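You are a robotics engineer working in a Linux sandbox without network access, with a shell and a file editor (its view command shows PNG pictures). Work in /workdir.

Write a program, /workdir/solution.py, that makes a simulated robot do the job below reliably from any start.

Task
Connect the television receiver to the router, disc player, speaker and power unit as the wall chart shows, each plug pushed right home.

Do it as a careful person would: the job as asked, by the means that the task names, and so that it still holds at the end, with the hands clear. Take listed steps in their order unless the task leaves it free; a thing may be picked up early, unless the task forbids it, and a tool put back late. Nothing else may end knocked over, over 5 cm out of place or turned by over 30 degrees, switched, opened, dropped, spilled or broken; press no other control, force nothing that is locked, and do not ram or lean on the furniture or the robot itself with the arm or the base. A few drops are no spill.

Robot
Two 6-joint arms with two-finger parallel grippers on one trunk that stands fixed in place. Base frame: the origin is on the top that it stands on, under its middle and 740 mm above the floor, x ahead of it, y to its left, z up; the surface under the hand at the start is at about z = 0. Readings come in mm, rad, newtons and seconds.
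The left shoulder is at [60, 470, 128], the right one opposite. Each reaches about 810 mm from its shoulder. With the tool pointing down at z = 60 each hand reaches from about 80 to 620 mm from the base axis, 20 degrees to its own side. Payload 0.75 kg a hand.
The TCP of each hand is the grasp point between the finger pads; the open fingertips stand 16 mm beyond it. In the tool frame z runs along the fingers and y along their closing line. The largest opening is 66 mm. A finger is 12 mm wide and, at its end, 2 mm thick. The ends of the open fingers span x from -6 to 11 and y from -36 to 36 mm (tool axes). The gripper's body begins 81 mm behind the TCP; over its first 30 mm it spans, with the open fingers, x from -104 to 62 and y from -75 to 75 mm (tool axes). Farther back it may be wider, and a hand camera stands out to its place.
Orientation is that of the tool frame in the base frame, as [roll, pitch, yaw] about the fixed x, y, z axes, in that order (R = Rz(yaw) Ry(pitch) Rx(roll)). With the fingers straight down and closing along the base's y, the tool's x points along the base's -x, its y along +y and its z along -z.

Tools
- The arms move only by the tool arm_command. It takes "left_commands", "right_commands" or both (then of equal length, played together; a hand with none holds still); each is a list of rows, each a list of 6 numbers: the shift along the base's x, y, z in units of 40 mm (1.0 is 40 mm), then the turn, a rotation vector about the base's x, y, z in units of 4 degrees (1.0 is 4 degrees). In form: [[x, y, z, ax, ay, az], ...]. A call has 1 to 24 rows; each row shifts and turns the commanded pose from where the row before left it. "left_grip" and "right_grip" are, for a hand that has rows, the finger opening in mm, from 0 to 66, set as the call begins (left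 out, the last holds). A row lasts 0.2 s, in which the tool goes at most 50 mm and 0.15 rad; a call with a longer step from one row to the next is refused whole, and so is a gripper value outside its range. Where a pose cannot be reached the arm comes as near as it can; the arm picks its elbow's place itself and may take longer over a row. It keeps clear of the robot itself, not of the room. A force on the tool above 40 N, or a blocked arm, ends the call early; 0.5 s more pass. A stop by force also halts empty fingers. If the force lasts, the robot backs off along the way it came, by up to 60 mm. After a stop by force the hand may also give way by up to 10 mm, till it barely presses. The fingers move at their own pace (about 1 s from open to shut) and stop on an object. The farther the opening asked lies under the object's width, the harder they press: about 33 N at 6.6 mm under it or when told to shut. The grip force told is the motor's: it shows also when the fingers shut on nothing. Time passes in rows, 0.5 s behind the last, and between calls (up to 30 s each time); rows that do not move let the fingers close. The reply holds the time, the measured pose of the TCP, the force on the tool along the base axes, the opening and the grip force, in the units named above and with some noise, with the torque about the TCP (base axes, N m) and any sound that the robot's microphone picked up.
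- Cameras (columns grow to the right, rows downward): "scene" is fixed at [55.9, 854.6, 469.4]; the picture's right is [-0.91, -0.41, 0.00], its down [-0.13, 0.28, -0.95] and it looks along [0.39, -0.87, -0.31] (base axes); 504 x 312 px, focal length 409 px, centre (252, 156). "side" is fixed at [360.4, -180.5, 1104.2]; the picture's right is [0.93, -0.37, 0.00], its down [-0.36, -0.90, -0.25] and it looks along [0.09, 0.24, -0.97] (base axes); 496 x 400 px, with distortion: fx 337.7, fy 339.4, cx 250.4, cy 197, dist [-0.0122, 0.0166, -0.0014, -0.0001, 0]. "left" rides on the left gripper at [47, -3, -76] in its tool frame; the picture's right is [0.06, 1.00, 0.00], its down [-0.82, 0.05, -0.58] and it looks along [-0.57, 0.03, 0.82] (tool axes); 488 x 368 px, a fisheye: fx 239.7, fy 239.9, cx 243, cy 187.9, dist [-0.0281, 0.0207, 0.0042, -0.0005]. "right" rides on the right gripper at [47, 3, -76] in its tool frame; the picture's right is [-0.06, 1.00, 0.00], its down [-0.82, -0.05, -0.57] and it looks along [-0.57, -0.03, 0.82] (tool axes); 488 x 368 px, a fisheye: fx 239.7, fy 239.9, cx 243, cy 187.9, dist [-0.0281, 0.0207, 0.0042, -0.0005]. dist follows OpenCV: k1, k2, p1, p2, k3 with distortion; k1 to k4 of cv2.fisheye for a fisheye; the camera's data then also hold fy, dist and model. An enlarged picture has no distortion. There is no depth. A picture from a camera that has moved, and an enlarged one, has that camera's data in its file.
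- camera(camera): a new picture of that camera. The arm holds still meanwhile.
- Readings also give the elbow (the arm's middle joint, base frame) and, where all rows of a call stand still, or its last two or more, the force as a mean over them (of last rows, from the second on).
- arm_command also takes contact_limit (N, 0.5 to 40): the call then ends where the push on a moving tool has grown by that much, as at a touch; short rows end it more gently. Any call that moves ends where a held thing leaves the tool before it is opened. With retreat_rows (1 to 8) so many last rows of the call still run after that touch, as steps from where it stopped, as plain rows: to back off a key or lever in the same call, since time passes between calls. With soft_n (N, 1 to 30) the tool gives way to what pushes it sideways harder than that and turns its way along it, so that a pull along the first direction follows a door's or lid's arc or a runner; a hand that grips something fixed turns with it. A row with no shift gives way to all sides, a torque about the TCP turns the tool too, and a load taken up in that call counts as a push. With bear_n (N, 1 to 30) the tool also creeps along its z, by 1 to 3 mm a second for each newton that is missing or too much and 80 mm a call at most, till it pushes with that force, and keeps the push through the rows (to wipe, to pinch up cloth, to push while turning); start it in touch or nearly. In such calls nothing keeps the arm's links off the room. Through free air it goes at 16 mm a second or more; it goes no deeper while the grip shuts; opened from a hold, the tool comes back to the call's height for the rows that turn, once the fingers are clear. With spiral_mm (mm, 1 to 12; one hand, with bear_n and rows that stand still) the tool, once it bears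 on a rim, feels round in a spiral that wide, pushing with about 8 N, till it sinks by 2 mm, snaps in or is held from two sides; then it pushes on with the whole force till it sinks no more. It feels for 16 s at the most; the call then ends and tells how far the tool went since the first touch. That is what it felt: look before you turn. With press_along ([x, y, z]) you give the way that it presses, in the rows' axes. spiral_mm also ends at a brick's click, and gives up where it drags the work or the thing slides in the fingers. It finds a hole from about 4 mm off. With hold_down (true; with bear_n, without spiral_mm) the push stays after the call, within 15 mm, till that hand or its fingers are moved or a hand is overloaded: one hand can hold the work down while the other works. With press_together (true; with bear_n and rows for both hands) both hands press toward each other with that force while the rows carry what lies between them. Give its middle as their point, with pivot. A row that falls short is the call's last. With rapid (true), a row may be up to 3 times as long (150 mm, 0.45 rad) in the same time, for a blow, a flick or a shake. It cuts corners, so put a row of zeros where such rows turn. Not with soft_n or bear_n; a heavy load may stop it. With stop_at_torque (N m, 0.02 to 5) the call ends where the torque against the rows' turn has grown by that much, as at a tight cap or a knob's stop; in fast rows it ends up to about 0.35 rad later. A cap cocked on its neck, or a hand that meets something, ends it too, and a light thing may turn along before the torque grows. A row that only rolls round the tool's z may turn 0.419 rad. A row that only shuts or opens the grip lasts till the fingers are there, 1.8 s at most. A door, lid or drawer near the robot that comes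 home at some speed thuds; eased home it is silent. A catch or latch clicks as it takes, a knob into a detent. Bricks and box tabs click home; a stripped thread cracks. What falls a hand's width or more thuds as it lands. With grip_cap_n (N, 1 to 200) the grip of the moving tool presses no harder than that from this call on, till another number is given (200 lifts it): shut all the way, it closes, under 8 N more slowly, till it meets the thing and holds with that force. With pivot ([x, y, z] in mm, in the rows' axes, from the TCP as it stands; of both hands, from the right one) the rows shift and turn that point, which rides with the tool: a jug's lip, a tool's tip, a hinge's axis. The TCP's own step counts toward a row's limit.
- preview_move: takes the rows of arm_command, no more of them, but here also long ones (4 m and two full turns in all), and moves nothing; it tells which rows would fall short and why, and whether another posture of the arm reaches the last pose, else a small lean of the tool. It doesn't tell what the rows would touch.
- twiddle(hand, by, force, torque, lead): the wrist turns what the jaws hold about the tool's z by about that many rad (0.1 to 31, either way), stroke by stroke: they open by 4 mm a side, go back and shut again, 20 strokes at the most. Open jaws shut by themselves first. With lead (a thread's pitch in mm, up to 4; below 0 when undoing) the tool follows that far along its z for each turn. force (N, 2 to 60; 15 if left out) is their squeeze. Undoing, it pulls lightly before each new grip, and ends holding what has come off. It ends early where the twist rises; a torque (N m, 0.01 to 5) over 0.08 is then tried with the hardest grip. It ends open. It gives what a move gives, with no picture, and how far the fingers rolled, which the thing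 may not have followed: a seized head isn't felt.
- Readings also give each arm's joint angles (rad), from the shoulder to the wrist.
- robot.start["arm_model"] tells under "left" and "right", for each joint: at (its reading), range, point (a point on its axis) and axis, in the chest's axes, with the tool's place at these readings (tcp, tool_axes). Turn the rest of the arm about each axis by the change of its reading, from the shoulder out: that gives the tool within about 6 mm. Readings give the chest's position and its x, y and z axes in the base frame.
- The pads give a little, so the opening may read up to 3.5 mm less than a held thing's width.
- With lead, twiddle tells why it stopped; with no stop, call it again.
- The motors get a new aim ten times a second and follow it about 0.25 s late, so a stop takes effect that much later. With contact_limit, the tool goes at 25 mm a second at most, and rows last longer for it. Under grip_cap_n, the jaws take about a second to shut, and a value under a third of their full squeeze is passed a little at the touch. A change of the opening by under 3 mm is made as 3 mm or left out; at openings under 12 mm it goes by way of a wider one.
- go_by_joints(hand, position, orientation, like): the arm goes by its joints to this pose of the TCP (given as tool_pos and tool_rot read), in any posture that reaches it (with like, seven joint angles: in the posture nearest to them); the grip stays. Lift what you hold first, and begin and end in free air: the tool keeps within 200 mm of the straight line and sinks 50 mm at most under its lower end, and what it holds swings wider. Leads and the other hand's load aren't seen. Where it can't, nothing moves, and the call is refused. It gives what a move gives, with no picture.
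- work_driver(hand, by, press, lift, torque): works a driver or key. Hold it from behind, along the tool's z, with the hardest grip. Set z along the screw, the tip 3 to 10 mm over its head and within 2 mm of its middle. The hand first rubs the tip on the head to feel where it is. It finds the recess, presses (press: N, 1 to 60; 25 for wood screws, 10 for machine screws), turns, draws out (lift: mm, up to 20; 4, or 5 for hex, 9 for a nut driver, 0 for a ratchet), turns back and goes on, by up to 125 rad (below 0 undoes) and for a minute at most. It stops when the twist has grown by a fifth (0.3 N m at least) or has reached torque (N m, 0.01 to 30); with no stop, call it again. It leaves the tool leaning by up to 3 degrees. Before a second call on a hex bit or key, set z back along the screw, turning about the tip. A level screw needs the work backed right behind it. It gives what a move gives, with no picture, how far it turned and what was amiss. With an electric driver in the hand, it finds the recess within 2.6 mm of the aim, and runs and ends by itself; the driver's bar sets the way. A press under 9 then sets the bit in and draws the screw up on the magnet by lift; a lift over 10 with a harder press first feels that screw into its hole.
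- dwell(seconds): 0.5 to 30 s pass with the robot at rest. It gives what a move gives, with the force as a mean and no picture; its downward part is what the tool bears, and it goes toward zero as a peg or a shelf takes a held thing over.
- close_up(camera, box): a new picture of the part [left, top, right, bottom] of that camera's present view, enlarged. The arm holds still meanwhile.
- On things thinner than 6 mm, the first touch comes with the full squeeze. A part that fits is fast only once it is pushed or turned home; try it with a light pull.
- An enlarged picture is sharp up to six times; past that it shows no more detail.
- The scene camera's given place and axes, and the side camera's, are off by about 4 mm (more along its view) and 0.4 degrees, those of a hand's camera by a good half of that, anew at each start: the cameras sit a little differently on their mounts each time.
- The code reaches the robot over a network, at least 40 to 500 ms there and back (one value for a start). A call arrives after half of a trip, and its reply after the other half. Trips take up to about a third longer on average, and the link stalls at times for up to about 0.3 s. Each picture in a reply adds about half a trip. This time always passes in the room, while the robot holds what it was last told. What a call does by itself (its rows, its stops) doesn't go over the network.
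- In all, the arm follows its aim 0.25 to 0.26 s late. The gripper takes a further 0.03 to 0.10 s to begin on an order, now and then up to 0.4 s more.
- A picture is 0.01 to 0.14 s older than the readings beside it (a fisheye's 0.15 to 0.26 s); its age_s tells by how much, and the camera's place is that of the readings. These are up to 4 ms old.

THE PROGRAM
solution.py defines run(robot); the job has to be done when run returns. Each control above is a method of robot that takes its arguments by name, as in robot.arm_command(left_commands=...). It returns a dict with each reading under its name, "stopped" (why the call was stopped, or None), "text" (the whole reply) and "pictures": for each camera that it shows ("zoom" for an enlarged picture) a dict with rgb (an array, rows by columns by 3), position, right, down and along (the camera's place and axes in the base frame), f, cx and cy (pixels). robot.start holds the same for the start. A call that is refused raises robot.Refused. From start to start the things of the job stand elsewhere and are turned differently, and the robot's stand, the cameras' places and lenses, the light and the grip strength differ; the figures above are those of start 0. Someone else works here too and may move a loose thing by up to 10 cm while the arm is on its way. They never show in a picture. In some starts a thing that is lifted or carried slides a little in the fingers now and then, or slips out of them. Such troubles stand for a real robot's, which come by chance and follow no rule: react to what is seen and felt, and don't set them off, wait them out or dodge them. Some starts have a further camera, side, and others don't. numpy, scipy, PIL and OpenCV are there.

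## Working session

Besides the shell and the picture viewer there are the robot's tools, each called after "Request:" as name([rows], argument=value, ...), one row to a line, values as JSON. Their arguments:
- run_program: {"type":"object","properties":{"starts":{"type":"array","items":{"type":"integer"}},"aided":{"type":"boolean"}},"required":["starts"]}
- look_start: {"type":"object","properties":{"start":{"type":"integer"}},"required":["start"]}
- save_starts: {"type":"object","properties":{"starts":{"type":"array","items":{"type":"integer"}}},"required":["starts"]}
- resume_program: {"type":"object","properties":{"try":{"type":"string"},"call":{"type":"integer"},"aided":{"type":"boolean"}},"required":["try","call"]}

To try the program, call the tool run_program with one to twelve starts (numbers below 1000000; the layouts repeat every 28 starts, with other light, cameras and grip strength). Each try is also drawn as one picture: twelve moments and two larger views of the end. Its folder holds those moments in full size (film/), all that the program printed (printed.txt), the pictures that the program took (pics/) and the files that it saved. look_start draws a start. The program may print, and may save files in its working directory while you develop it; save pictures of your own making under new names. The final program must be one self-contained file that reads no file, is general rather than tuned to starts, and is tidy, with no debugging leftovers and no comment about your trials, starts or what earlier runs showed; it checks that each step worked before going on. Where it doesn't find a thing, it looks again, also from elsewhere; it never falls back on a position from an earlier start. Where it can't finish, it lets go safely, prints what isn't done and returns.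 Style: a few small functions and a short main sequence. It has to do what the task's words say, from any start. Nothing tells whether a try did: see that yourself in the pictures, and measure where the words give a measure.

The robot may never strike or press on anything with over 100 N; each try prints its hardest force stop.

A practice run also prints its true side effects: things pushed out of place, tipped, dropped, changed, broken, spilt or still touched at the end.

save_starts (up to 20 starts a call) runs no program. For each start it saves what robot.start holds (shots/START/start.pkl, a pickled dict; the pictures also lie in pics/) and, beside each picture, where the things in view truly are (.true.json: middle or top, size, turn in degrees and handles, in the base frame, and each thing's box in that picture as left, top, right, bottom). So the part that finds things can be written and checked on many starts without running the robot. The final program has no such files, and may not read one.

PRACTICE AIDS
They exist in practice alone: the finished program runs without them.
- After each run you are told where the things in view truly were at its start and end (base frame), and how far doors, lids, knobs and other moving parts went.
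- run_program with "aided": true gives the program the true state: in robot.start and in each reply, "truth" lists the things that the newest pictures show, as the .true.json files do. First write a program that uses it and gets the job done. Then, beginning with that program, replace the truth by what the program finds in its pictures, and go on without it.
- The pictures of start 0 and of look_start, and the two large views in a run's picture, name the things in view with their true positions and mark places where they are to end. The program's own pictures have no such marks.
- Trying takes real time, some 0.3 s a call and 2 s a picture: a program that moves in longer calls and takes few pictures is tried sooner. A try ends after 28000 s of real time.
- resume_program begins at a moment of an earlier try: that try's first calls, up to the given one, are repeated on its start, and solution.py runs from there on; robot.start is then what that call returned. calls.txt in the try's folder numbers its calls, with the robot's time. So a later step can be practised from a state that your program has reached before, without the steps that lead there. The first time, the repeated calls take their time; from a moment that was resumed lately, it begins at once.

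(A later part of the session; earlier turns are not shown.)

```bash
cd /workdir; cat src/b_faces.py src/c_fit.py
```

```text
# ---------------------------------------------------------------- the fronts of the devices

# A front's frame: origin at the middle of its lower edge, x into the device, y left, z up.
# Each device: width, height, grey levels (case, print, rim, vents), sockets (label, kind, y, z).
DEVICES = {
    "receiver": (280, 90, (0.27, 0.9, 0.88, 0.23), [
        ("NETWORK", "network", 112.5, 44), ("VIDEO OUT", "video", 67.5, 44),
        ("VIDEO IN", "video", 22.5, 44), ("AUDIO OUT", "audio", -22.5, 44),
        ("PHONES", "audio", -67.5, 44), ("POWER", "power", -112.5, 44)]),
    "disc player": (160, 85, (0.65, 0.28, 0.88, 0.25), [
        ("AUDIO OUT", "audio", 40, 44), ("VIDEO OUT", "video", -40, 44)]),
    "speaker": (88, 170, (0.32, 0.95, 0.95, 0.26), [("AUDIO IN", "audio", 0, 44)]),
    "router": (62, 160, (0.9, 0.3, 0.6, 0.27), [
        ("NETWORK", "network", 0, 44), ("LINE IN", "network", 0, 99)]),
    "power unit": (66, 90, (0.4, 0.85, 0.88, 0.25), [("POWER", "power", 0, 44)]),
}
SOCKET_SHAPES = {"network": ((21, 18), (13, 9)), "video": ((23, 14), (15.4, 5.8)),
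                 "audio": (7, 2.3), "power": (7, 3.3)}       # rim and hole: size, or radius
WORDS = ("NETWORK", "VIDEO", "AUDIO", "OUT", "IN", "PHONES", "POWER", "LINE")
LETTERING = """
eNrtWD2u4zYQJlfAMkVgpkyxsHKMLQLzKjnCK1UYphbpcyYGKXIN3iAE0qggxMw3pGjZpvTW2W02eSw+WCbnlzNDDoVojD5F
wHwDjiY0QAUCGbHQAsyIGU/QTXVmfmQAaEt7XHc8HoT48BQcAOIAju/X7D9swXFLeJ+mHbJ7BjC8h2k6kXc6uC5/y7k4QnQA
M2M2gH0lgzv7IMp/CrPCVgpRuYCfzJviCndmcLxzJfZDJg9WEyBiy0AmTlh8hOK6wM9CrYH/O8J/vK4fT7AoFlasuEgtmVs7
qOGmQwN4Qo8AMuYI+3sDTeMMILlqooXSv2/Hi25EZw5CVu0EuFT3JZro/iJB6g/SXn8iY7SIWHuB0UTyI4z+QWxI+9rjFwDy
RCSxuBQeFhbfJm8eYihBc41vyfMGoKYlzfqpECossbS4y34J+UtkJn4RxFnpGwrZRCQpEasW7A+7RcYwwdB9GABnIRkCbUkX
hEGFMc54MobCvYcjdEqwdK7O8DtabSoU+99Jrh6/BrwjxV/KTr48OsaXhFVQXMMENsYk2hHrephKVrLlEXB1Ce3fcA9rry0U
7Cs76pCZmuorFtlxVnDWvhPfzhiQsvCp5pTgyoOMXaK6xHhEmZwQ/0SQ3IBcX4A/eYKX8OJclW3OqFCYMvssiEWy8FaMTxxS
DA7gM3Di3DC4wrAFdQlTUAgs6ecruCzNss47mbeTtfGzM088Zt6ofQ4pjlhdQ0pySNm9kNqsB8VXrdPflTrGEXuXKSZQInGM
s353mTKV1LjLlHW6rDKFbfPmwbaSKdOiy9tYjQ4pw2eKgYcsfJUIJEK0i7Q35Np+VJ7uGcoJVaFzamzAdQkoiFaPdJqZke47
KTNl9jn4TU59DzW21KNdVAgwBTIFBhVwI7BjvbVW6LbguoQpSCtwWfjNFVjawwF0x+IVQJ5vwaieYfU2/lcDSeIQmL4Bu/Fw
EJtk3G5wkknmYf1yw1T1Ep3vkoaPvLgsF3U5Vep/pdXbeGpYuNOW68cVnBhQDAaqsq/AGZ3XuR/Ldcik0pqWHnZ6Ra67l8tA
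DaZ4EsyeMW0VxtKHqlUDmNALkCEWh/cZhfss6GyZRFcgUCO5ginDMntGDb2AzIzUQppy/cCxMxdBkm8u5tn94JPH1gafG7f8
IsDJxA0Me7vLGSaW5cY3+O35ZUcNL4aevDHo7hZkA7qNdQeCF3iNtLzV4DsyazzgKUKjPaWYIiA1IrnzEiH3Aj+f4HuG/gYm
Bv2JdkH/6sVF/0lkiuw4KXLREVeP77tr7/rEQOFBnQy34DMEUk8GyoXXQBcQME0gKjLwCw0Dni2Ebt1sjSjBen2tMPlWT2al
v8nKGU84UWgvEYl0Be8CgQzkFBk6VNQr8H95loEpJgT6jJe3NFqXOa8DOC59zk3g8B7yGx2XeplDnH4SsKb5py/Xvhz9HMIm
lCcqS7Mq9ykT1o55lUyiAn9mh3EPxg8SYKrzQ1JlakP+Ty6XclaDv2Ru992irmsfhq2dLhB6+LSXXwjHsikQGLYCzm2rgaS4
RtMeQIrGDms0Lj1diaNBvHBnOKMyRJq2Ea3MRLpoVDUaP/13Drhw4QeN6R5uOuuPuzB8JrSHKf3qGvg/+dveE6FBh9uizUXd
LU+2qtb8chC4pYSoeHsQ9PWIUGtH3Gm1P3poZVtaAc7KDbgVfCF0BB/XO/MNjX8ACvnj4g==
"""   # the words as printed on the devices: 40 x 10 mm each, one bit for each quarter millimetre


def word_picture(word):
    bits = np.unpackbits(np.frombuffer(zlib.decompress(base64.b64decode(LETTERING)), np.uint8))
    return bits.reshape(len(WORDS), 160, 40)[WORDS.index(word)].T.astype(np.float32)


class Front:
    """What the front of a device looks like: a drawing, and points on the drawing's edges."""
    SCALE = 8       # pixels of the drawing to the millimetre

    def __init__(self, name):
        self.width, self.height, greys, self.sockets = DEVICES[name]
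        self.drawing = self._draw(*greys)
        self.points, self.normals, self.contrast = self._edges()

    def _draw(self, case, ink, rim, vent):
        scale = self.SCALE
        image = np.full((self.height * scale, self.width * scale), case, np.float32)

        def paint(y, z, shape, grey):
            ys = self.width / 2 - (np.arange(image.shape[1]) + 0.5) / scale - y
            zs = self.height - (np.arange(image.shape[0]) + 0.5) / scale - z
            if np.isscalar(shape):
                image[np.hypot(ys[None], zs[:, None]) < shape] = grey
            else:
                image[np.ix_(abs(zs) < shape[1] / 2, abs(ys) < shape[0] / 2)] = grey

        for y in np.arange(self.width / 2 - 10, 10 - self.width / 2, -5):
            paint(y, 15.5, (2, 15), vent)
        for label, kind, y, z in self.sockets:
            paint(y, z, SOCKET_SHAPES[kind][0], rim)
            paint(y, z, SOCKET_SHAPES[kind][1], 0.25)
            words = label.split()
            for word, rise in zip(words, (22,) if len(words) == 1 else (28, 16)):
                letters = cv2.resize(word_picture(word), (40 * scale, 10 * scale))
                top = round((self.height - z - rise - 5) * scale)
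                left = round((self.width / 2 - y - 20) * scale)
                image[top:top + 10 * scale, left:left + 40 * scale] += (ink - case) * letters
        return image

    def _edges(self):
        smooth = cv2.GaussianBlur(self.drawing, (0, 0), 1.5)
        down, right = np.gradient(smooth)
        slope = np.hypot(down, right)
        ridge = cv2.Canny((right * 3e4).astype(np.int16), (down * 3e4).astype(np.int16),
                          150, 200, L2gradient=True)
        rows, cols = np.nonzero(ridge)
        cells = np.stack([rows, cols], 1) // round(1.25 * self.SCALE)
        rows, cols = (a[np.unique(cells, axis=0, return_index=True)[1]] for a in (rows, cols))
        way = np.stack([right[rows, cols], down[rows, cols]], 1) / slope[rows, cols, None]
        spots = np.stack([cols, rows], 1)[:, None] + way[:, None] * np.arange(-3, 4)[:, None]
        profile = cv2.remap(smooth, spots.astype(np.float32), None, cv2.INTER_LINEAR)
        offset, contrast = steepest(profile)
        u, v = (np.stack([cols, rows], 1) + way * offset[:, None] + 0.5).T / self.SCALE
        good = np.isfinite(u)
        points = np.stack([0 * u, self.width / 2 - u, self.height - v], 1)
        normals = np.stack([0 * u, -way[:, 0], -way[:, 1]], 1)
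        return points[good], normals[good], 4 * contrast[good]


def steepest(profiles):
    """Where each row rises most, counted from its middle, and by how much; NaN if at an end."""
    rise = np.nan_to_num(profiles[:, 2:] - profiles[:, :-2]) / 2
    peak = rise.argmax(1)
    inner = np.clip(peak, 1, rise.shape[1] - 2)
    a, b, c = (rise[np.arange(len(rise)), inner + k] for k in (-1, 0, 1))
    offset = inner + 0.5 * (a - c) / np.minimum(a - 2 * b + c, -1e-9) - (rise.shape[1] - 1) / 2
    good = (peak == inner) & np.isfinite(profiles).all(1) & (b > 0)
    return np.where(good, offset, np.nan), b

# ---------------------------------------------------------------- fitting a model to pictures

BLEED = 0.12        # how far (mm) blur may move all of a picture's edges to their dark side


def edge_equations(view, image, pose, points, normals, tangents, reach):
    """Finds the model's edges in the image, which grows brighter along their normals.

    Gives their offsets (mm), how a twist of the model would change these, the offsets'
    precision and the edges' contrast.
    """
    spots = apply(pose, points)
    ways = normals @ pose[:3, :3].T
    pixels_per_mm = norm(view.project(spots + 0.1 * ways) - view.project(spots), axis=1) * 10
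    pitch = np.maximum(0.6 / pixels_per_mm, reach / 12)
    line = spots[:, None] + ways[:, None] * (pitch[:, None] * np.arange(-13, 14))[..., None]
    side = (tangents @ pose[:3, :3].T * (1.2 / pixels_per_mm)[:, None])[:, None]
    profiles = sum(view.sample(image, line + k * side) for k in (-1, 0, 1)) / 3
    within = abs(np.arange(-13, 14)) * pitch[:, None] <= reach + 2 * pitch[:, None]
    ends = np.clip(np.arange(27), within.argmax(1)[:, None], 26 - within.argmax(1)[:, None])
    steps, contrast = steepest(np.take_along_axis(profiles, ends, 1))
    offsets = steps * pitch
    offsets[abs(offsets) > reach] = np.nan
    across = np.cross(points - inv(pose)[:3, 3], tangents)
    across /= np.sum(across * normals, 1, keepdims=True)
    slopes = np.c_[across, np.cross(points, across)]
    return offsets, slopes, np.hypot(0.3 / pixels_per_mm, 0.04), contrast / pitch / pixels_per_mm


def fit(measure, guess, spread, reaches, start=None):
    """Moves a pose till its edges meet those measured, held to the guess by its covariance.

    Gives the pose and the information (inverse covariance) that the edges carry.
    """
    pose = guess if start is None else start
    for reach in reaches:
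        offsets, slopes, sigma, trust = measure(pose, reach)
        seen = np.isfinite(offsets) & (trust > 0)
        offsets, slopes, sigma, trust = offsets[seen], slopes[seen], sigma[seen], trust[seen]
        strayed = gap(np.eye(4), inv(guess) @ pose)
        step, bleed, blur = np.zeros(6), 0, reach - reaches[-1]
        for width in np.geomspace(reach, reach / 4, 5):
            miss = (offsets - bleed - slopes @ step) / np.maximum(width, 2 * sigma)
            weights = trust / (sigma ** 2 + blur ** 2) / (1 + miss ** 2) ** 2
            common = weights / (weights.sum() + BLEED ** -2)
            weighted = slopes.T * weights - np.outer(weights @ slopes, common)
            information = weighted @ slopes
            step = np.linalg.solve(information + inv(spread),
                                   weighted @ offsets - inv(spread) @ strayed)
            bleed = common @ (offsets - slopes @ step)
        pose = pose @ twist(step)
    return pose, information


def flatten(view, image, pose, left, right, top, bottom, scale):
    """The picture as it would look printed on the plane x = 0 of a pose."""
    ys = left - (np.arange(round((left - right) * scale)) + 0.5) / scale
    zs = top - (np.arange(round((top - bottom) * scale)) + 0.5) / scale
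    ys, zs = np.meshgrid(ys, zs)
    return view.sample(image, apply(pose, np.stack([0 * ys, ys, zs], -1)))


def edge_field(image, floor):
    """The direction of the image's edges, at full length where they are clear."""
    slope = np.nan_to_num(np.stack(np.gradient(cv2.GaussianBlur(image, (5, 5), 1.0)), -1))
    return (slope / np.hypot(norm(slope, axis=-1, keepdims=True), floor)).astype(np.float32)


def search_front(view, front, guess, spread):
    """Slides the front's drawing over the picture at all likely distances and turns, ever finer.

    Gives the best agreement (0 to 1) and the front's pose there.
    """
    doubt = 2.5 * np.sqrt(np.diag(spread))
    limits, reach, found = doubt[[0, 3, 5]], doubt[1:3] + 4, [(0, guess)]
    for scale in (0.5, 1, 2):
        model = edge_field(cv2.resize(front.drawing, None, None, *[scale / front.SCALE] * 2,
                                      cv2.INTER_AREA), 0.04)
        grey = cv2.GaussianBlur(view.grey, (0, 0), 0.4 * view.lens["f"] / norm(guess[:3, 3]) / scale)
        side, rise = np.ceil(reach / 2) * 2

        def match(pose):
            flat = flatten(view, grey, pose, front.width / 2 + side, -front.width / 2 - side,
                           front.height + rise, -rise, scale)
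            _, best, _, (u, v) = cv2.minMaxLoc(
                cv2.matchTemplate(edge_field(flat, 1.5), model, cv2.TM_CCORR))
            return best / norm(model, axis=-1).sum(), pose @ shift(0, side - u / scale, rise - v / scale)

        steps = np.array([4 * norm(guess[:3, 3]), 5, 12]) / max(front.width, front.height) / scale
        grids = [step * np.arange(-n, n + 1) for step, n in zip(steps, np.round(limits / steps))]
        found = sorted((match(pose @ twist([x, 0, 0, roll, 0, yaw])) for _, pose in found
                        for x, roll, yaw in itertools.product(*grids)),
                       key=lambda result: -result[0])[:3 if scale < 1 else 1]
        limits, reach = np.minimum(limits, 0.6 * steps), np.minimum(reach, 4 / scale + 4)
    return found[0]


def fit_front(view, front, guess, spread, start):
    """The front's pose in the camera's frame, its information, and how many edges agree."""
    tangents = np.cross([1, 0, 0], front.normals)

    def measure(pose, reach):
        offsets, slopes, sigma, contrast = edge_equations(
            view, view.grey, pose, front.points, front.normals, tangents, reach)
        return offsets, slopes, sigma, 0.1 * np.clip(contrast / 3 - 0.25, 0, 1)

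    pose, information = fit(measure, guess, spread, (2, 2, 1.5, 1, 1, 0.7), start)
    offsets, _, sigma, trust = measure(pose, 1.0)
    return pose, information, 10 * trust[abs(offsets) < 2 * sigma].sum()
```

```bash
cd /workdir; cat src/d_plugs.py src/e_room.py
```

```text
# ---------------------------------------------------------------- plugs

# A plug's frame: origin in the middle of its body's front, x along the metal tip, z up.
# Each lead: colour, body width and height, whether the body is round, length of the tip.
LEADS = {
    "network": ((1.0, 0.83, 0.16), 14, 13, False, 13),
    "video": ((0.3, 0.52, 1.0), 20, 12, False, 9),
    "audio": ((0.45, 1.0, 0.5), 12, 12, True, 14),
    "power": ((1.0, 0.22, 0.2), 13, 13, True, 10),
}
BODY, SLEEVE = 30, 10       # lengths of a plug's body and of the cone behind it


class Lead:
    """What the plugs of a lead look like."""

    def __init__(self, name, corner=1.8, sleeve=(3.8, 2.8)):
        self.name = name
        colour, self.width, self.height, self.round, self.tip = LEADS[name]
        self.colour = np.array(colour)
        self.parts = [self._body(corner), np.vstack([self._ring(-BODY, sleeve[0]),
                                                     self._ring(-BODY - SLEEVE, sleeve[1])])]

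    @staticmethod
    def _ring(x, radius):
        angles = np.linspace(0, 2 * np.pi, 32, endpoint=False)
        return np.stack([x + 0 * angles, radius * np.cos(angles), radius * np.sin(angles)], 1)

    def _body(self, corner):
        arc = np.linspace(0, np.pi / 2, 5)
        if self.round:
            rear = [self._ring(corner * (1 - np.sin(a)) - BODY,
                               self.width / 2 - corner * (1 - np.cos(a))) for a in arc]
            return np.vstack([self._ring(0, self.width / 2), *rear])
        ball = np.array([(np.sin(a), np.cos(a) * np.cos(b), np.cos(a) * np.sin(b))
                         for a in arc for b in arc])
        octant = np.array([BODY, self.width, self.height]) / 2 + corner * (ball - 1)
        return np.vstack([octant * signs - [BODY / 2, 0, 0]
                          for signs in itertools.product((-1, 1), repeat=3)])

    def tint(self, view):
        """How much of the lead's colour, and none of the table's, each pixel holds."""
        white = view.white
        hue = self.colour * white
        hue = hue - white * (hue @ white) / (white @ white)
        return view.rgb @ (hue / norm(hue)).astype(np.float32)

    def mask(self, view):
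        """Which pixels have the lead's colour."""
        rgb = view.rgb / view.white.astype(np.float32)
        chroma = rgb - rgb.mean(2, keepdims=True)
        hue = self.colour - self.colour.mean()
        along = chroma @ hue / norm(hue)
        vivid = along / (rgb.mean(2) + 5) > 0.42 * norm(hue) / self.colour.mean()
        return (vivid & (along > 0.92 * norm(chroma, axis=2))).astype(np.float32)

    def silhouette(self, view, pose):
        """Which pixels a plug at this pose in the camera's frame covers."""
        image = np.zeros_like(view.grey)
        for part in self.parts:
            hull = cv2.convexHull(view.project(apply(pose, part)).astype(np.int32))
            cv2.polylines(cv2.fillConvexPoly(image, hull, 1), [hull], True, 1, 7)
        return image

    def _stencil(self, yaw):
        """Weights for a map of the table: for where a plug shows, against where it doesn't."""
        across, along = np.meshgrid(np.arange(-40, 41), np.arange(-40, 41))
        x, y, _ = apply(turn("z", -yaw), np.stack([along, across, 0 * along], -1)).transpose(2, 0, 1)
        x, y, half = x - BODY / 2, abs(y), self.width / 2
        body = (abs(x + BODY / 2) < BODY / 2 - 1) & (y < half - 1)
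        cable = (abs(x + BODY + 11) < 10) & (y < 2)
        flanks = (abs(x + BODY / 2) < BODY / 2 + 12) & (abs(y - half - 7) < 2)
        ahead = (abs(x - 9) < 4) & (y < half)
        neck = (abs(x + BODY + 14) < 7) & (abs(y - 8) < 2)
        return sum(weight * zone / zone.sum() for zone, weight in (
            (body, 0.8), (cable, 0.2), (flanks, -0.8), (ahead, -0.4), (neck, -0.4))).astype(np.float32)

    def spot(self, view, camera, area):
        """Rough poses of things like this lead's plugs in an area (x, y from and to) of the table."""
        xs, ys = np.meshgrid(np.arange(*area[:2]), np.arange(*area[2:]), indexing="ij")
        table = np.stack([xs, ys, 0 * xs + self.height / 2], -1)
        flat = np.nan_to_num(view.sample(self.mask(view), apply(inv(camera), table)))
        yaws = np.arange(-180, 180, 10)
        scores = np.array([cv2.filter2D(flat, -1, self._stencil(yaw)) for yaw in yaws])
        best, poses = scores.max(0), []
        while best.max() > 0.5 and len(poses) < 4:
            cell = np.unravel_index(best.argmax(), best.shape)
            yaw = yaws[scores[:, cell[0], cell[1]].argmax()]
            poses.append(shift(*table[cell]) @ turn("z", yaw) @ shift(BODY / 2))
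            DEBUG("   spot", self.name, round(float(best.max()), 2), table[cell][:2], yaw)
            for behind in (-BODY / 2, -BODY - SLEEVE):
                best[norm(table - apply(poses[-1], [behind, 0, 0]), axis=2) < 22] = 0
        return poses

    def outline(self, pose):
        """Points on the outline that the camera sees, with inward normals and tangents."""
        eye = inv(pose)[:3, 3]
        found = []
        for part in self.parts:
            seen = apply(pose, part)
            flat = seen[:, :2] / seen[:, 2:]
            hull = cv2.convexHull(flat.astype(np.float32), returnPoints=False).ravel()
            hull = np.r_[hull, hull[0]]
            along = np.r_[0, np.cumsum(norm(np.diff(flat[hull], axis=0), axis=1))]
            marks = np.arange(0, along[-1], 0.6 / pose[2, 3])
            side = np.searchsorted(along, marks, "right") - 1
            points = np.stack([np.interp(marks, along, part[hull, k]) for k in range(3)], 1)
            normals = np.cross(part[hull[side + 1]] - eye, part[hull[side]] - eye)
            normals *= np.sign(np.sum(normals * (part.mean(0) - points), 1))[:, None]
            tangents = np.cross(normals, points - eye)
            found.append((points, normals / norm(normals, axis=1)[:, None],
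                          tangents / norm(tangents, axis=1)[:, None]))
        return [np.concatenate(column) for column in zip(*found)]

    def fit(self, view, guess, spread, reaches=(4, 3, 2, 1.5, 1, 0.7, 0.5)):
        """The plug's pose in the camera's frame, and the share of its outline that agrees."""
        tint = self.tint(view)
        level = max(np.percentile(tint, 99), 8)
        unshaded = np.clip(tint, 0.15 * level, 0.45 * level)

        def measure(pose, reach):
            points, normals, tangents = self.outline(pose)
            offsets, slopes, sigma, _ = edge_equations(
                view, unshaded if reach > 1 else tint, pose, points, normals, tangents, reach)
            steps = np.nan_to_num(offsets)[:, None] + 8 * sigma[:, None] * [-1, 1]
            outside, inside = np.nan_to_num(view.sample(
                tint, apply(pose, points[:, None] + normals[:, None] * steps[..., None]))).T
            clean = np.clip(2.5 * (inside - outside) / (abs(inside) + 3) - 1, 0, 1)
            return offsets, slopes, sigma, 0.2 * clean * (inside > 4)

        pose, information = fit(measure, guess, spread, reaches)
        offsets, _, sigma, trust = measure(pose, 0.8)
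        return pose, np.mean((abs(offsets) < 0.2 + 2 * sigma) & (trust > 0.05))



def clutter(view):
    """Which pixels show a part of any lead."""
    return np.max([Lead(name).mask(view) for name in LEADS], 0)

# ---------------------------------------------------------------- where things stand

ROW = {"receiver": 0, "disc player": 233, "speaker": -197, "router": 360, "power unit": -290}
ARM_DOUBT = np.r_[np.radians([1.5, 1, 1, 3, 3, 3]), [0.001] * 6, [1.5] * 3, [0.003] * 3]
FIT_FLOOR = np.diag([0.3, 0.15, 0.15, 0.0015, 0.002, 0.002]) ** 2


class Room:
    """One Gaussian estimate of the devices' places and of the errors in the arms' readings.

    For each arm: its joints' offsets, their play, and the error of its camera's mount.
    For each device: x, y and yaw of its front.
    """

    def __init__(self):
        self.fronts = {name: Front(name) for name in ROW}
        self.slot = {"left": np.arange(18), "right": np.arange(18, 36)}
        self.slot.update({name: 36 + 3 * k + np.arange(3) for k, name in enumerate(ROW)})
        self.mean = np.r_[np.zeros(36), np.ravel([(480, y - 40, 0) for y in ROW.values()])]
        self.cov = np.diag(np.r_[ARM_DOUBT, ARM_DOUBT, [15, 15, 0.06] * len(ROW)] ** 2)
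        self.cov[36:, 36:] += np.kron(np.ones((len(ROW),) * 2), np.diag([30, 60, 0]) ** 2)

    def offsets(self, side, state=None):
        errors = (self.mean if state is None else state)[self.slot[side]]
        return errors[:6] + errors[6:12]

    def front(self, name, state=None):
        x, y, yaw = (self.mean if state is None else state)[self.slot[name]]
        return twist([x, y, 0, 0, 0, yaw])

    def socket(self, name, label):
        """The pose of a socket's mouth, with x into it."""
        y, z = next((y, z) for text, _, y, z in DEVICES[name][3] if text == label)
        return self.front(name) @ shift(0, y, z)

    def clear(self, points, margin=4):
        """Whether all these points keep off the devices."""
        for name, front in self.fronts.items():
            x, y, z = apply(inv(self.front(name)), points).T
            if (np.max([-x, abs(y) - front.width / 2, z - front.height], 0) < margin).any():
                return False
        return True

    def camera(self, arm, view, state=None):
        """The true pose of the camera that has just taken this view."""
        mount = twist((self.mean if state is None else state)[self.slot[arm.side][12:]])
        tool = arm.forward(arm.joints + self.offsets(arm.side, state))[0]
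        return tool @ inv(arm.forward(arm.joints)[0]) @ view.pose @ mount

    def loosen(self, name, doubts):
        self.cov[self.slot[name], self.slot[name]] += np.square(doubts)

    def slide(self, name, distance):
        """Notes that a device has slid back under a push."""
        self.mean[self.slot[name][:2]] += distance * self.front(name)[:2, 0]
        self.loosen(name, [3, 3, 0.06])

    def forget_play(self, side, travelled):
        play, kept = self.slot[side][6:12], np.exp(-travelled / 150)
        self.mean[play] *= kept
        self.cov[play] *= kept
        self.cov[:, play] *= kept
        self.cov[play, play] += (1 - kept ** 2) * ARM_DOUBT[6:12] ** 2

    def _sight(self, arm, view, name, state):
        """The front's pose in the camera's frame, and how it twists with the state."""
        def seen(x):
            return inv(self.camera(arm, view, x)) @ self.front(name, x)

        pose, slopes = seen(state), np.zeros((6, len(state)))
        for k in np.r_[self.slot[arm.side], self.slot[name]]:
            nudged = state + 1e-4 * (np.arange(len(state)) == k)
            slopes[:, k] = gap(np.eye(4), inv(pose) @ seen(nudged)) / 1e-4
        return pose, slopes

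    def _update(self, arm, view, name, measured, information):
        """Takes a front's measured pose in, unless it is at odds with the estimate."""
        noise = inv(information + 1e-6 * np.eye(6)) + FIT_FLOOR
        state = self.mean
        for _ in range(3):
            pose, slopes = self._sight(arm, view, name, state)
            miss = gap(np.eye(4), inv(pose) @ measured) + slopes @ (state - self.mean)
            weight = inv(slopes @ self.cov @ slopes.T + noise)
            state = self.mean + self.cov @ slopes.T @ weight @ miss
        if miss @ weight @ miss > 35:
            DEBUG(f"SURPRISE {name} {miss @ weight @ miss:.0f}")
            return False
        self.cov = self.cov - self.cov @ slopes.T @ weight @ slopes @ self.cov
        self.mean, self.cov = state, (self.cov + self.cov.T) / 2
        return True

    def observe(self, arm, view, name, slack=None):
        """Refines the estimate by what the view shows of a front; tells whether it was seen.

        With a slack (mm) the front is searched for, also that far from where it should be.
        """
        front = self.fronts[name]
        guess, slopes = self._sight(arm, view, name, self.mean)
        spread, score, start = slopes @ self.cov @ slopes.T + FIT_FLOOR, 1, guess
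        if slack is not None:
            doubts = np.array([0.4, 0.4, 0, 0, 0, 0.002]) * slack
            spread = spread + np.diag(doubts ** 2)
            score, start = search_front(view, front, guess, spread)
            score /= max(np.isfinite(view.sample(view.grey, apply(start, front.points)[None])).mean(), 0.3)
        pose, information, support = fit_front(view, front, guess, 4 * spread, start)
        DEBUG(f"   obs {arm.side} {name} score {score:.2f} support {support:.0f}", SHOW(inv(guess) @ pose)); LOG("front", name, view, pose, guess, spread)
        if score < 0.33 or support < 80:
            return False
        if self._update(arm, view, name, pose, information):
            return True
        if slack:
            self.loosen(name, doubts[[0, 1, 5]])
            return self._update(arm, view, name, pose, information)
        return False
```

```bash
cd /workdir; cat src/f_arm.py src/g_look.py
```

```text
# ---------------------------------------------------------------- an arm

JOINTS = [0, 1, 3, 4, 5, 6]
TRAIL = np.array([3, 13, 6.5, 6, 5, 6]) / 1000     # how far friction keeps a joint off its aim
STIFFNESS = np.array([68, 245, 275, 85, 110, 15]) * 1000      # of the joints (N mm / rad)
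STRAIN = 70                                        # the aim may lie this far (mm) beyond the tool
LEVER = np.array([1, 1, 1, 200, 200, 200])         # weighs turns against shifts
DOWN = frame(np.diag([-1.0, 1.0, -1.0]))           # fingers down, camera on the robot's side


class Trouble(Exception):
    """A step has not worked."""


def tool_pose(x, y, z, yaw=0, lean=0):
    return shift(x, y, z) @ turn("z", yaw) @ turn("y", -lean) @ DOWN


class Arm:
    """Moves a hand to true poses, making up for its joints' offsets and friction."""

    def __init__(self, robot, side, room):
        self.robot, self.side, self.room = robot, side, room
        self.outward = 1 if side == "left" else -1
        start, model = robot.start, robot.start["arm_model"][side]
        self.home, self.limits, self.pivots, axes = (
            np.array(model[key])[JOINTS] for key in ("at", "range", "point", "axis"))
        self.axes = axes / norm(axes, axis=1)[:, None]
        self.chest, self.tool = (
            frame(Rotation.from_matrix(np.transpose(axes)).as_matrix(), place) for axes, place in (
                (start["chest axes"], start["chest position"]), (model["tool_axes"], model["tcp"])))
        self._read(start)
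        self.aim, self.sag = self.joints, np.zeros(6)
        self.wide = View(start["pictures"][side])
        self.mount = inv(self.forward(self.joints)[0]) @ self.wide.pose

    def forward(self, joints):
        """The tool's pose at these joint angles, and how it moves with each of them."""
        pose, axes, pivots = self.chest, [], []
        for axis, pivot, angle in zip(self.axes, self.pivots, joints - self.home):
            axes.append(pose[:3, :3] @ axis)
            pivots.append(apply(pose, pivot))
            rot = cv2.Rodrigues(axis * angle)[0]
            pose = pose @ frame(rot, pivot - rot @ pivot)
        pose = pose @ self.tool
        return pose, np.vstack([np.cross(axes, pose[:3, 3] - np.array(pivots)).T, np.transpose(axes)])

    def solve(self, pose, joints, rounds=4):
        for _ in range(rounds):
            now, slopes = self.forward(joints)
            slopes = slopes * LEVER[:, None]
            joints = joints + np.linalg.solve(slopes.T @ slopes + 30 * np.eye(6),
                                              slopes.T @ (gap(now, pose) * LEVER))
        return joints

    def _read(self, reply):
        self.reply = reply
        self.opening = reply[self.side + "_opening"]
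        read = frame(Rotation.from_euler("xyz", reply[self.side + "_tool_rot"]).as_matrix(),
                     reply[self.side + "_tool_pos"])
        self.joints = self.solve(read, np.array(reply[self.side + "_joint angles"])[JOINTS], 2)

    @property
    def true_joints(self):
        return self.joints + self.room.offsets(self.side)

    @property
    def pose(self):
        return self.forward(self.true_joints)[0]

    def route(self, targets, step=25):
        """True joint angles along straight ways through poses; None if the arm can't follow."""
        joints, path = self.true_joints, []
        for target in targets:
            start = self.forward(joints)[0]
            way = gap(start, target)
            count = int(norm(way * [1, 1, 1, 300, 300, 300]) / step) + 1
            for part in np.arange(1, count + 1) / count:
                pose = shift(*start[:3, 3]) @ twist(way * part) @ frame(start[:3, :3])
                joints = self.solve(pose, joints)
                if norm(gap(self.forward(joints)[0], pose) * LEVER) > 2:
                    return None
                path.append(joints)

    def play(self, aims, grip=None):
        """Sends joint aims as rows of the tool's pose."""
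        options = {} if grip is None else {self.side + "_grip": grip}
        poses = [self.forward(aim)[0] for aim in [self.aim, *aims]]
        rows = []
        for step in map(gap, poses, poses[1:]):
            parts = int(max(norm(step[:3]) / 45, norm(step[3:]) / 0.13)) + 1
            rows += [list(step / parts / np.repeat([40, np.radians(4)], 3))] * parts
        before = self.pose
        for first in range(0, len(rows), 24):
            options[self.side + "_commands"] = rows[first:first + 24]
            self._read(self.robot.arm_command(**options))
            if self.reply["stopped"]:
                self.aim, self.sag = self.joints, np.zeros(6)
                raise Trouble(f"the {self.side} arm stopped: {self.reply['stopped']}")
        self.aim = aims[-1]
        self.room.forget_play(self.side, norm(gap(before, self.pose) * LEVER))

    def move(self, *targets, step=25, grip=None, free=True):
        """Goes straight through true poses, each joint's aim as far ahead as it will trail."""
        path = self.route(targets, step)
        if path is None:
            raise Trouble(f"the {self.side} arm can't reach {targets[-1][:3, 3].round()}")
        aims, last, earlier = [], self.true_joints, self.joints
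        lead = self.aim - self.joints - self.sag
        for joints in path:
            lead = np.where(abs(joints - last) > 0.0007, TRAIL * np.sign(joints - last), lead)
            aims.append(joints - self.room.offsets(self.side) + self.sag + lead)
            last = joints
        self.play(aims + aims[-1:], grip)
        if free:
            lag = self.aim - self.joints
            moved = (abs(self.joints - earlier) > 0.0007) & (abs(lead) == TRAIL)
            self.sag = np.where(moved, lag - lead, np.clip(self.sag, lag - 0.8 * TRAIL, lag + 0.8 * TRAIL))

    def creep(self, target, way, run_up=0, force=None):
        """Comes slowly to a pose along a direction; with a force, ready to push that hard."""
        joints = self.solve(target, self.true_joints)
        slopes = self.forward(joints)[1]
        rate = self.solve(shift(*way) @ target, joints) - joints
        sense = np.where(rate < 0, -1, 1)
        strain = (force or 0) * (way @ slopes[:3]) / STIFFNESS
        lead = sense * TRAIL + strain * STRAIN / max(STRAIN, norm(slopes[:3] @ strain))
        aim = joints - self.room.offsets(self.side) + self.sag + lead
        start, aims = self.aim, []
        if run_up:
            start = aim - run_up * rate - sense * (2 * TRAIL + 0.004)
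            aims = [start, start]
        self.play(aims + [start + part * (aim - start) for part in (0.4, 0.7, 0.9, 1, 1)])
        if force is None:
            self.sag = self.aim - self.joints - lead

    def relax(self):
        """Stops pushing."""
        self.play([self.joints + self.sag] * 2)

    def grip(self, opening):
        self.play([self.aim] * 6, opening)

    def heard(self, sound):
        return any(line.startswith("heard") and sound in line for line in self.reply["text"].splitlines())

    def view(self, point=None, size=140):
        """The hand camera's picture, or the part of it round a point, enlarged."""
        if point is None:
            return View(self.robot.camera(camera=self.side)["pictures"][self.side])
        middle = self.wide.project(apply(inv(self.pose @ self.mount), point))
        middle = np.clip(middle, size / 2, np.array(self.wide.grey.shape[::-1]) - size / 2)
        box = [int(edge) for edge in np.r_[middle - size / 2, middle + size / 2]]
        return View(self.robot.close_up(camera=self.side, box=box)["pictures"]["zoom"])

# ---------------------------------------------------------------- looking

def raised(arm):
    """A pose above the leads and back from the devices, unless the hand is up already."""
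    rise = 130 - arm.pose[2, 3]
    return [shift(-20, 0, rise) @ arm.pose] if rise > 10 else []


def park(arm):
    """Takes a hand up and aside, out of the other's way."""
    rest = tool_pose(270, 330 * arm.outward, 250)
    if norm(gap(arm.pose, rest)[:3]) > 30:
        arm.move(*raised(arm), rest)


def make_way(arms, arm):
    for other in arms:
        if other is not arm:
            park(other)


def find_devices(arms):
    """Looks at the devices from several sides, which also shows the errors of the arms."""
    for arm, pair in zip(arms, (["disc player", "router"], ["speaker", "power unit"])):
        make_way(arms, arm)
        room, out, seen = arm.room, arm.outward, set()
        looks = [(["receiver"], (-190, 30, 200, 0, 42)), (pair, (-170, 50, 170, 0, 38)),
                 (["receiver"], (-130, 150, 140, -25, 25)), (pair, (-120, -10, 130, 22, 30)),
                 (["receiver"], (-170, 90, 160, 0, 45)), (pair, (-150, 110, 150, -10, 25))]
        for count, (names, (x, y, z, yaw, lean)) in enumerate(looks):
            if count >= 4 and seen.issuperset(names):
                continue
            arm.move(shift(*room.front(names[0])[:3, 3]) @ tool_pose(x, out * y, z, out * yaw, lean))
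            view = arm.view(apply(arm.pose, [0, 0, 46]), 260)
            seen.update(name for name in names if room.observe(arm, view, name, slack=0))
        if len(seen) < 3:
            raise Trouble(f"not found: {', '.join({'receiver', *pair} - seen)}")


def see_device(arm, socket, slack=None):
    """Corrects the place of a socket's device by a new picture; tells whether it was seen."""
    view = arm.view(apply(arm.room.socket(*socket), [0, 0, -4]), 220)
    return arm.room.observe(arm, view, socket[0], slack)


def middle(plug):
    return apply(plug, [-BODY / 2, 0, 0])


def see_plug(arm, lead, view, guess, doubts):
    """The pose of a plug that the newest view shows near a guess, or None."""
    camera = arm.room.camera(arm, view)
    pose, share = lead.fit(view, inv(camera) @ guess, np.diag(doubts) ** 2)
    DEBUG(f"   plug share {share:.2f}", SHOW(inv(guess) @ camera @ pose), TRUE(lead, camera @ pose)); LOG("plug", lead.name, view, pose, inv(camera) @ guess)
    return camera @ pose if share > 0.35 else None


def see_held(arm, lead, held):
    """The pose of the held plug in the tool's frame; it may have slid since it was last seen."""
    view = arm.view(middle(arm.pose @ held), 150)
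    camera = inv(arm.pose) @ arm.room.camera(arm, view)
    guess = inv(camera) @ held
    pose, share = lead.fit(view, guess, np.diag([1.5, 1.5, 1, 0.02, 0.02, 0.02]) ** 2)
    for x, z, pitch in itertools.product((0, -6, 6), (0, -5, 5), (0, -14, 14)):
        if share < 0.45:
            slid = guess @ shift(x - BODY / 2, 0, z) @ turn("y", pitch) @ shift(BODY / 2)
            other, rate = lead.fit(view, slid, np.diag([4, 0.5, 4, 0.02, 0.15, 0.02]) ** 2)
            if rate > share + 0.05:
                pose, share = other, rate
    DEBUG(f"   held share {share:.2f}", SHOW(inv(guess) @ pose), TRUE(lead, arm.pose @ camera @ pose)); LOG("held", lead.name, view, pose, guess)
    if share < 0.3:
        raise Trouble(f"the {lead.name} plug isn't seen in the hand")
    return camera @ pose


def stations(room, sockets):
    """Places (x, y, yaw) from which to look down at the table, the likeliest first."""
    x, y = room.front("receiver")[:2, 3]
    centre = np.mean([room.socket(*socket)[1, 3] for socket in sockets])
    for back, sides, yaw in ((170, (240, 80, -80, -240), 0), (220, (320, 160, 10, -160, -320), 20)):
        for side in sorted(sides, key=lambda side: abs(y + side - centre)):
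            yield x - back, y + side, yaw


def find_plugs(arms, lead, sockets, done):
    """The poses of a lead's loose plugs, from left to right."""
    room, found = arms[0].room, []
    x, y = room.front("receiver")[:2, 3]
    area = (110, round(x), round(y) - 520, round(room.front("router")[1, 3]) + 70)
    for x, y, yaw in stations(room, sockets):
        arm = arms[0 if y > 0 else 1]
        make_way(arms, arm)
        arm.move(*raised(arm), tool_pose(x, y, 250, -yaw * arm.outward), grip=66)
        view = arm.view()
        camera = room.camera(arm, view)
        eye = camera[:3, 3]
        seated = [middle(room.socket(*socket)) for socket in done]
        known = [eye + (point - eye) * (eye[2] - 6) / (eye[2] - point[2]) for point in seated]
        for rough in lead.spot(view, camera, area):
            if all(norm(middle(rough) - place) > 14 for place in [*known, *map(middle, found)]):
                plug = see_plug(arm, lead, arm.view(middle(rough), 80), rough, [4, 4, 1, 0.03, 0.03, 0.12])
                found += [] if plug is None else [plug]
        if len(found) + len(done) >= len(sockets):
            break
    if not found:
        raise Trouble(f"no loose {lead.name} plug is seen")
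    return sorted(found[:len(sockets) - len(done)], key=lambda plug: -plug[1, 3])


def standing_out(arm, lead, socket):
    """How far (mm) a plug stands out of a socket below the hand; None if none is seen in it."""
    see_device(arm, socket, slack=20)
    mouth = arm.room.socket(*socket)
    view = arm.view(middle(mouth), 150)
    for out in (0, 5):
        plug = see_plug(arm, lead, view, mouth @ shift(-out), [4, 0.05, 0.05, 0.03, 0.05, 0.03])
        if plug is not None:
            return -(inv(mouth) @ plug)[0, 3]
    return None
```

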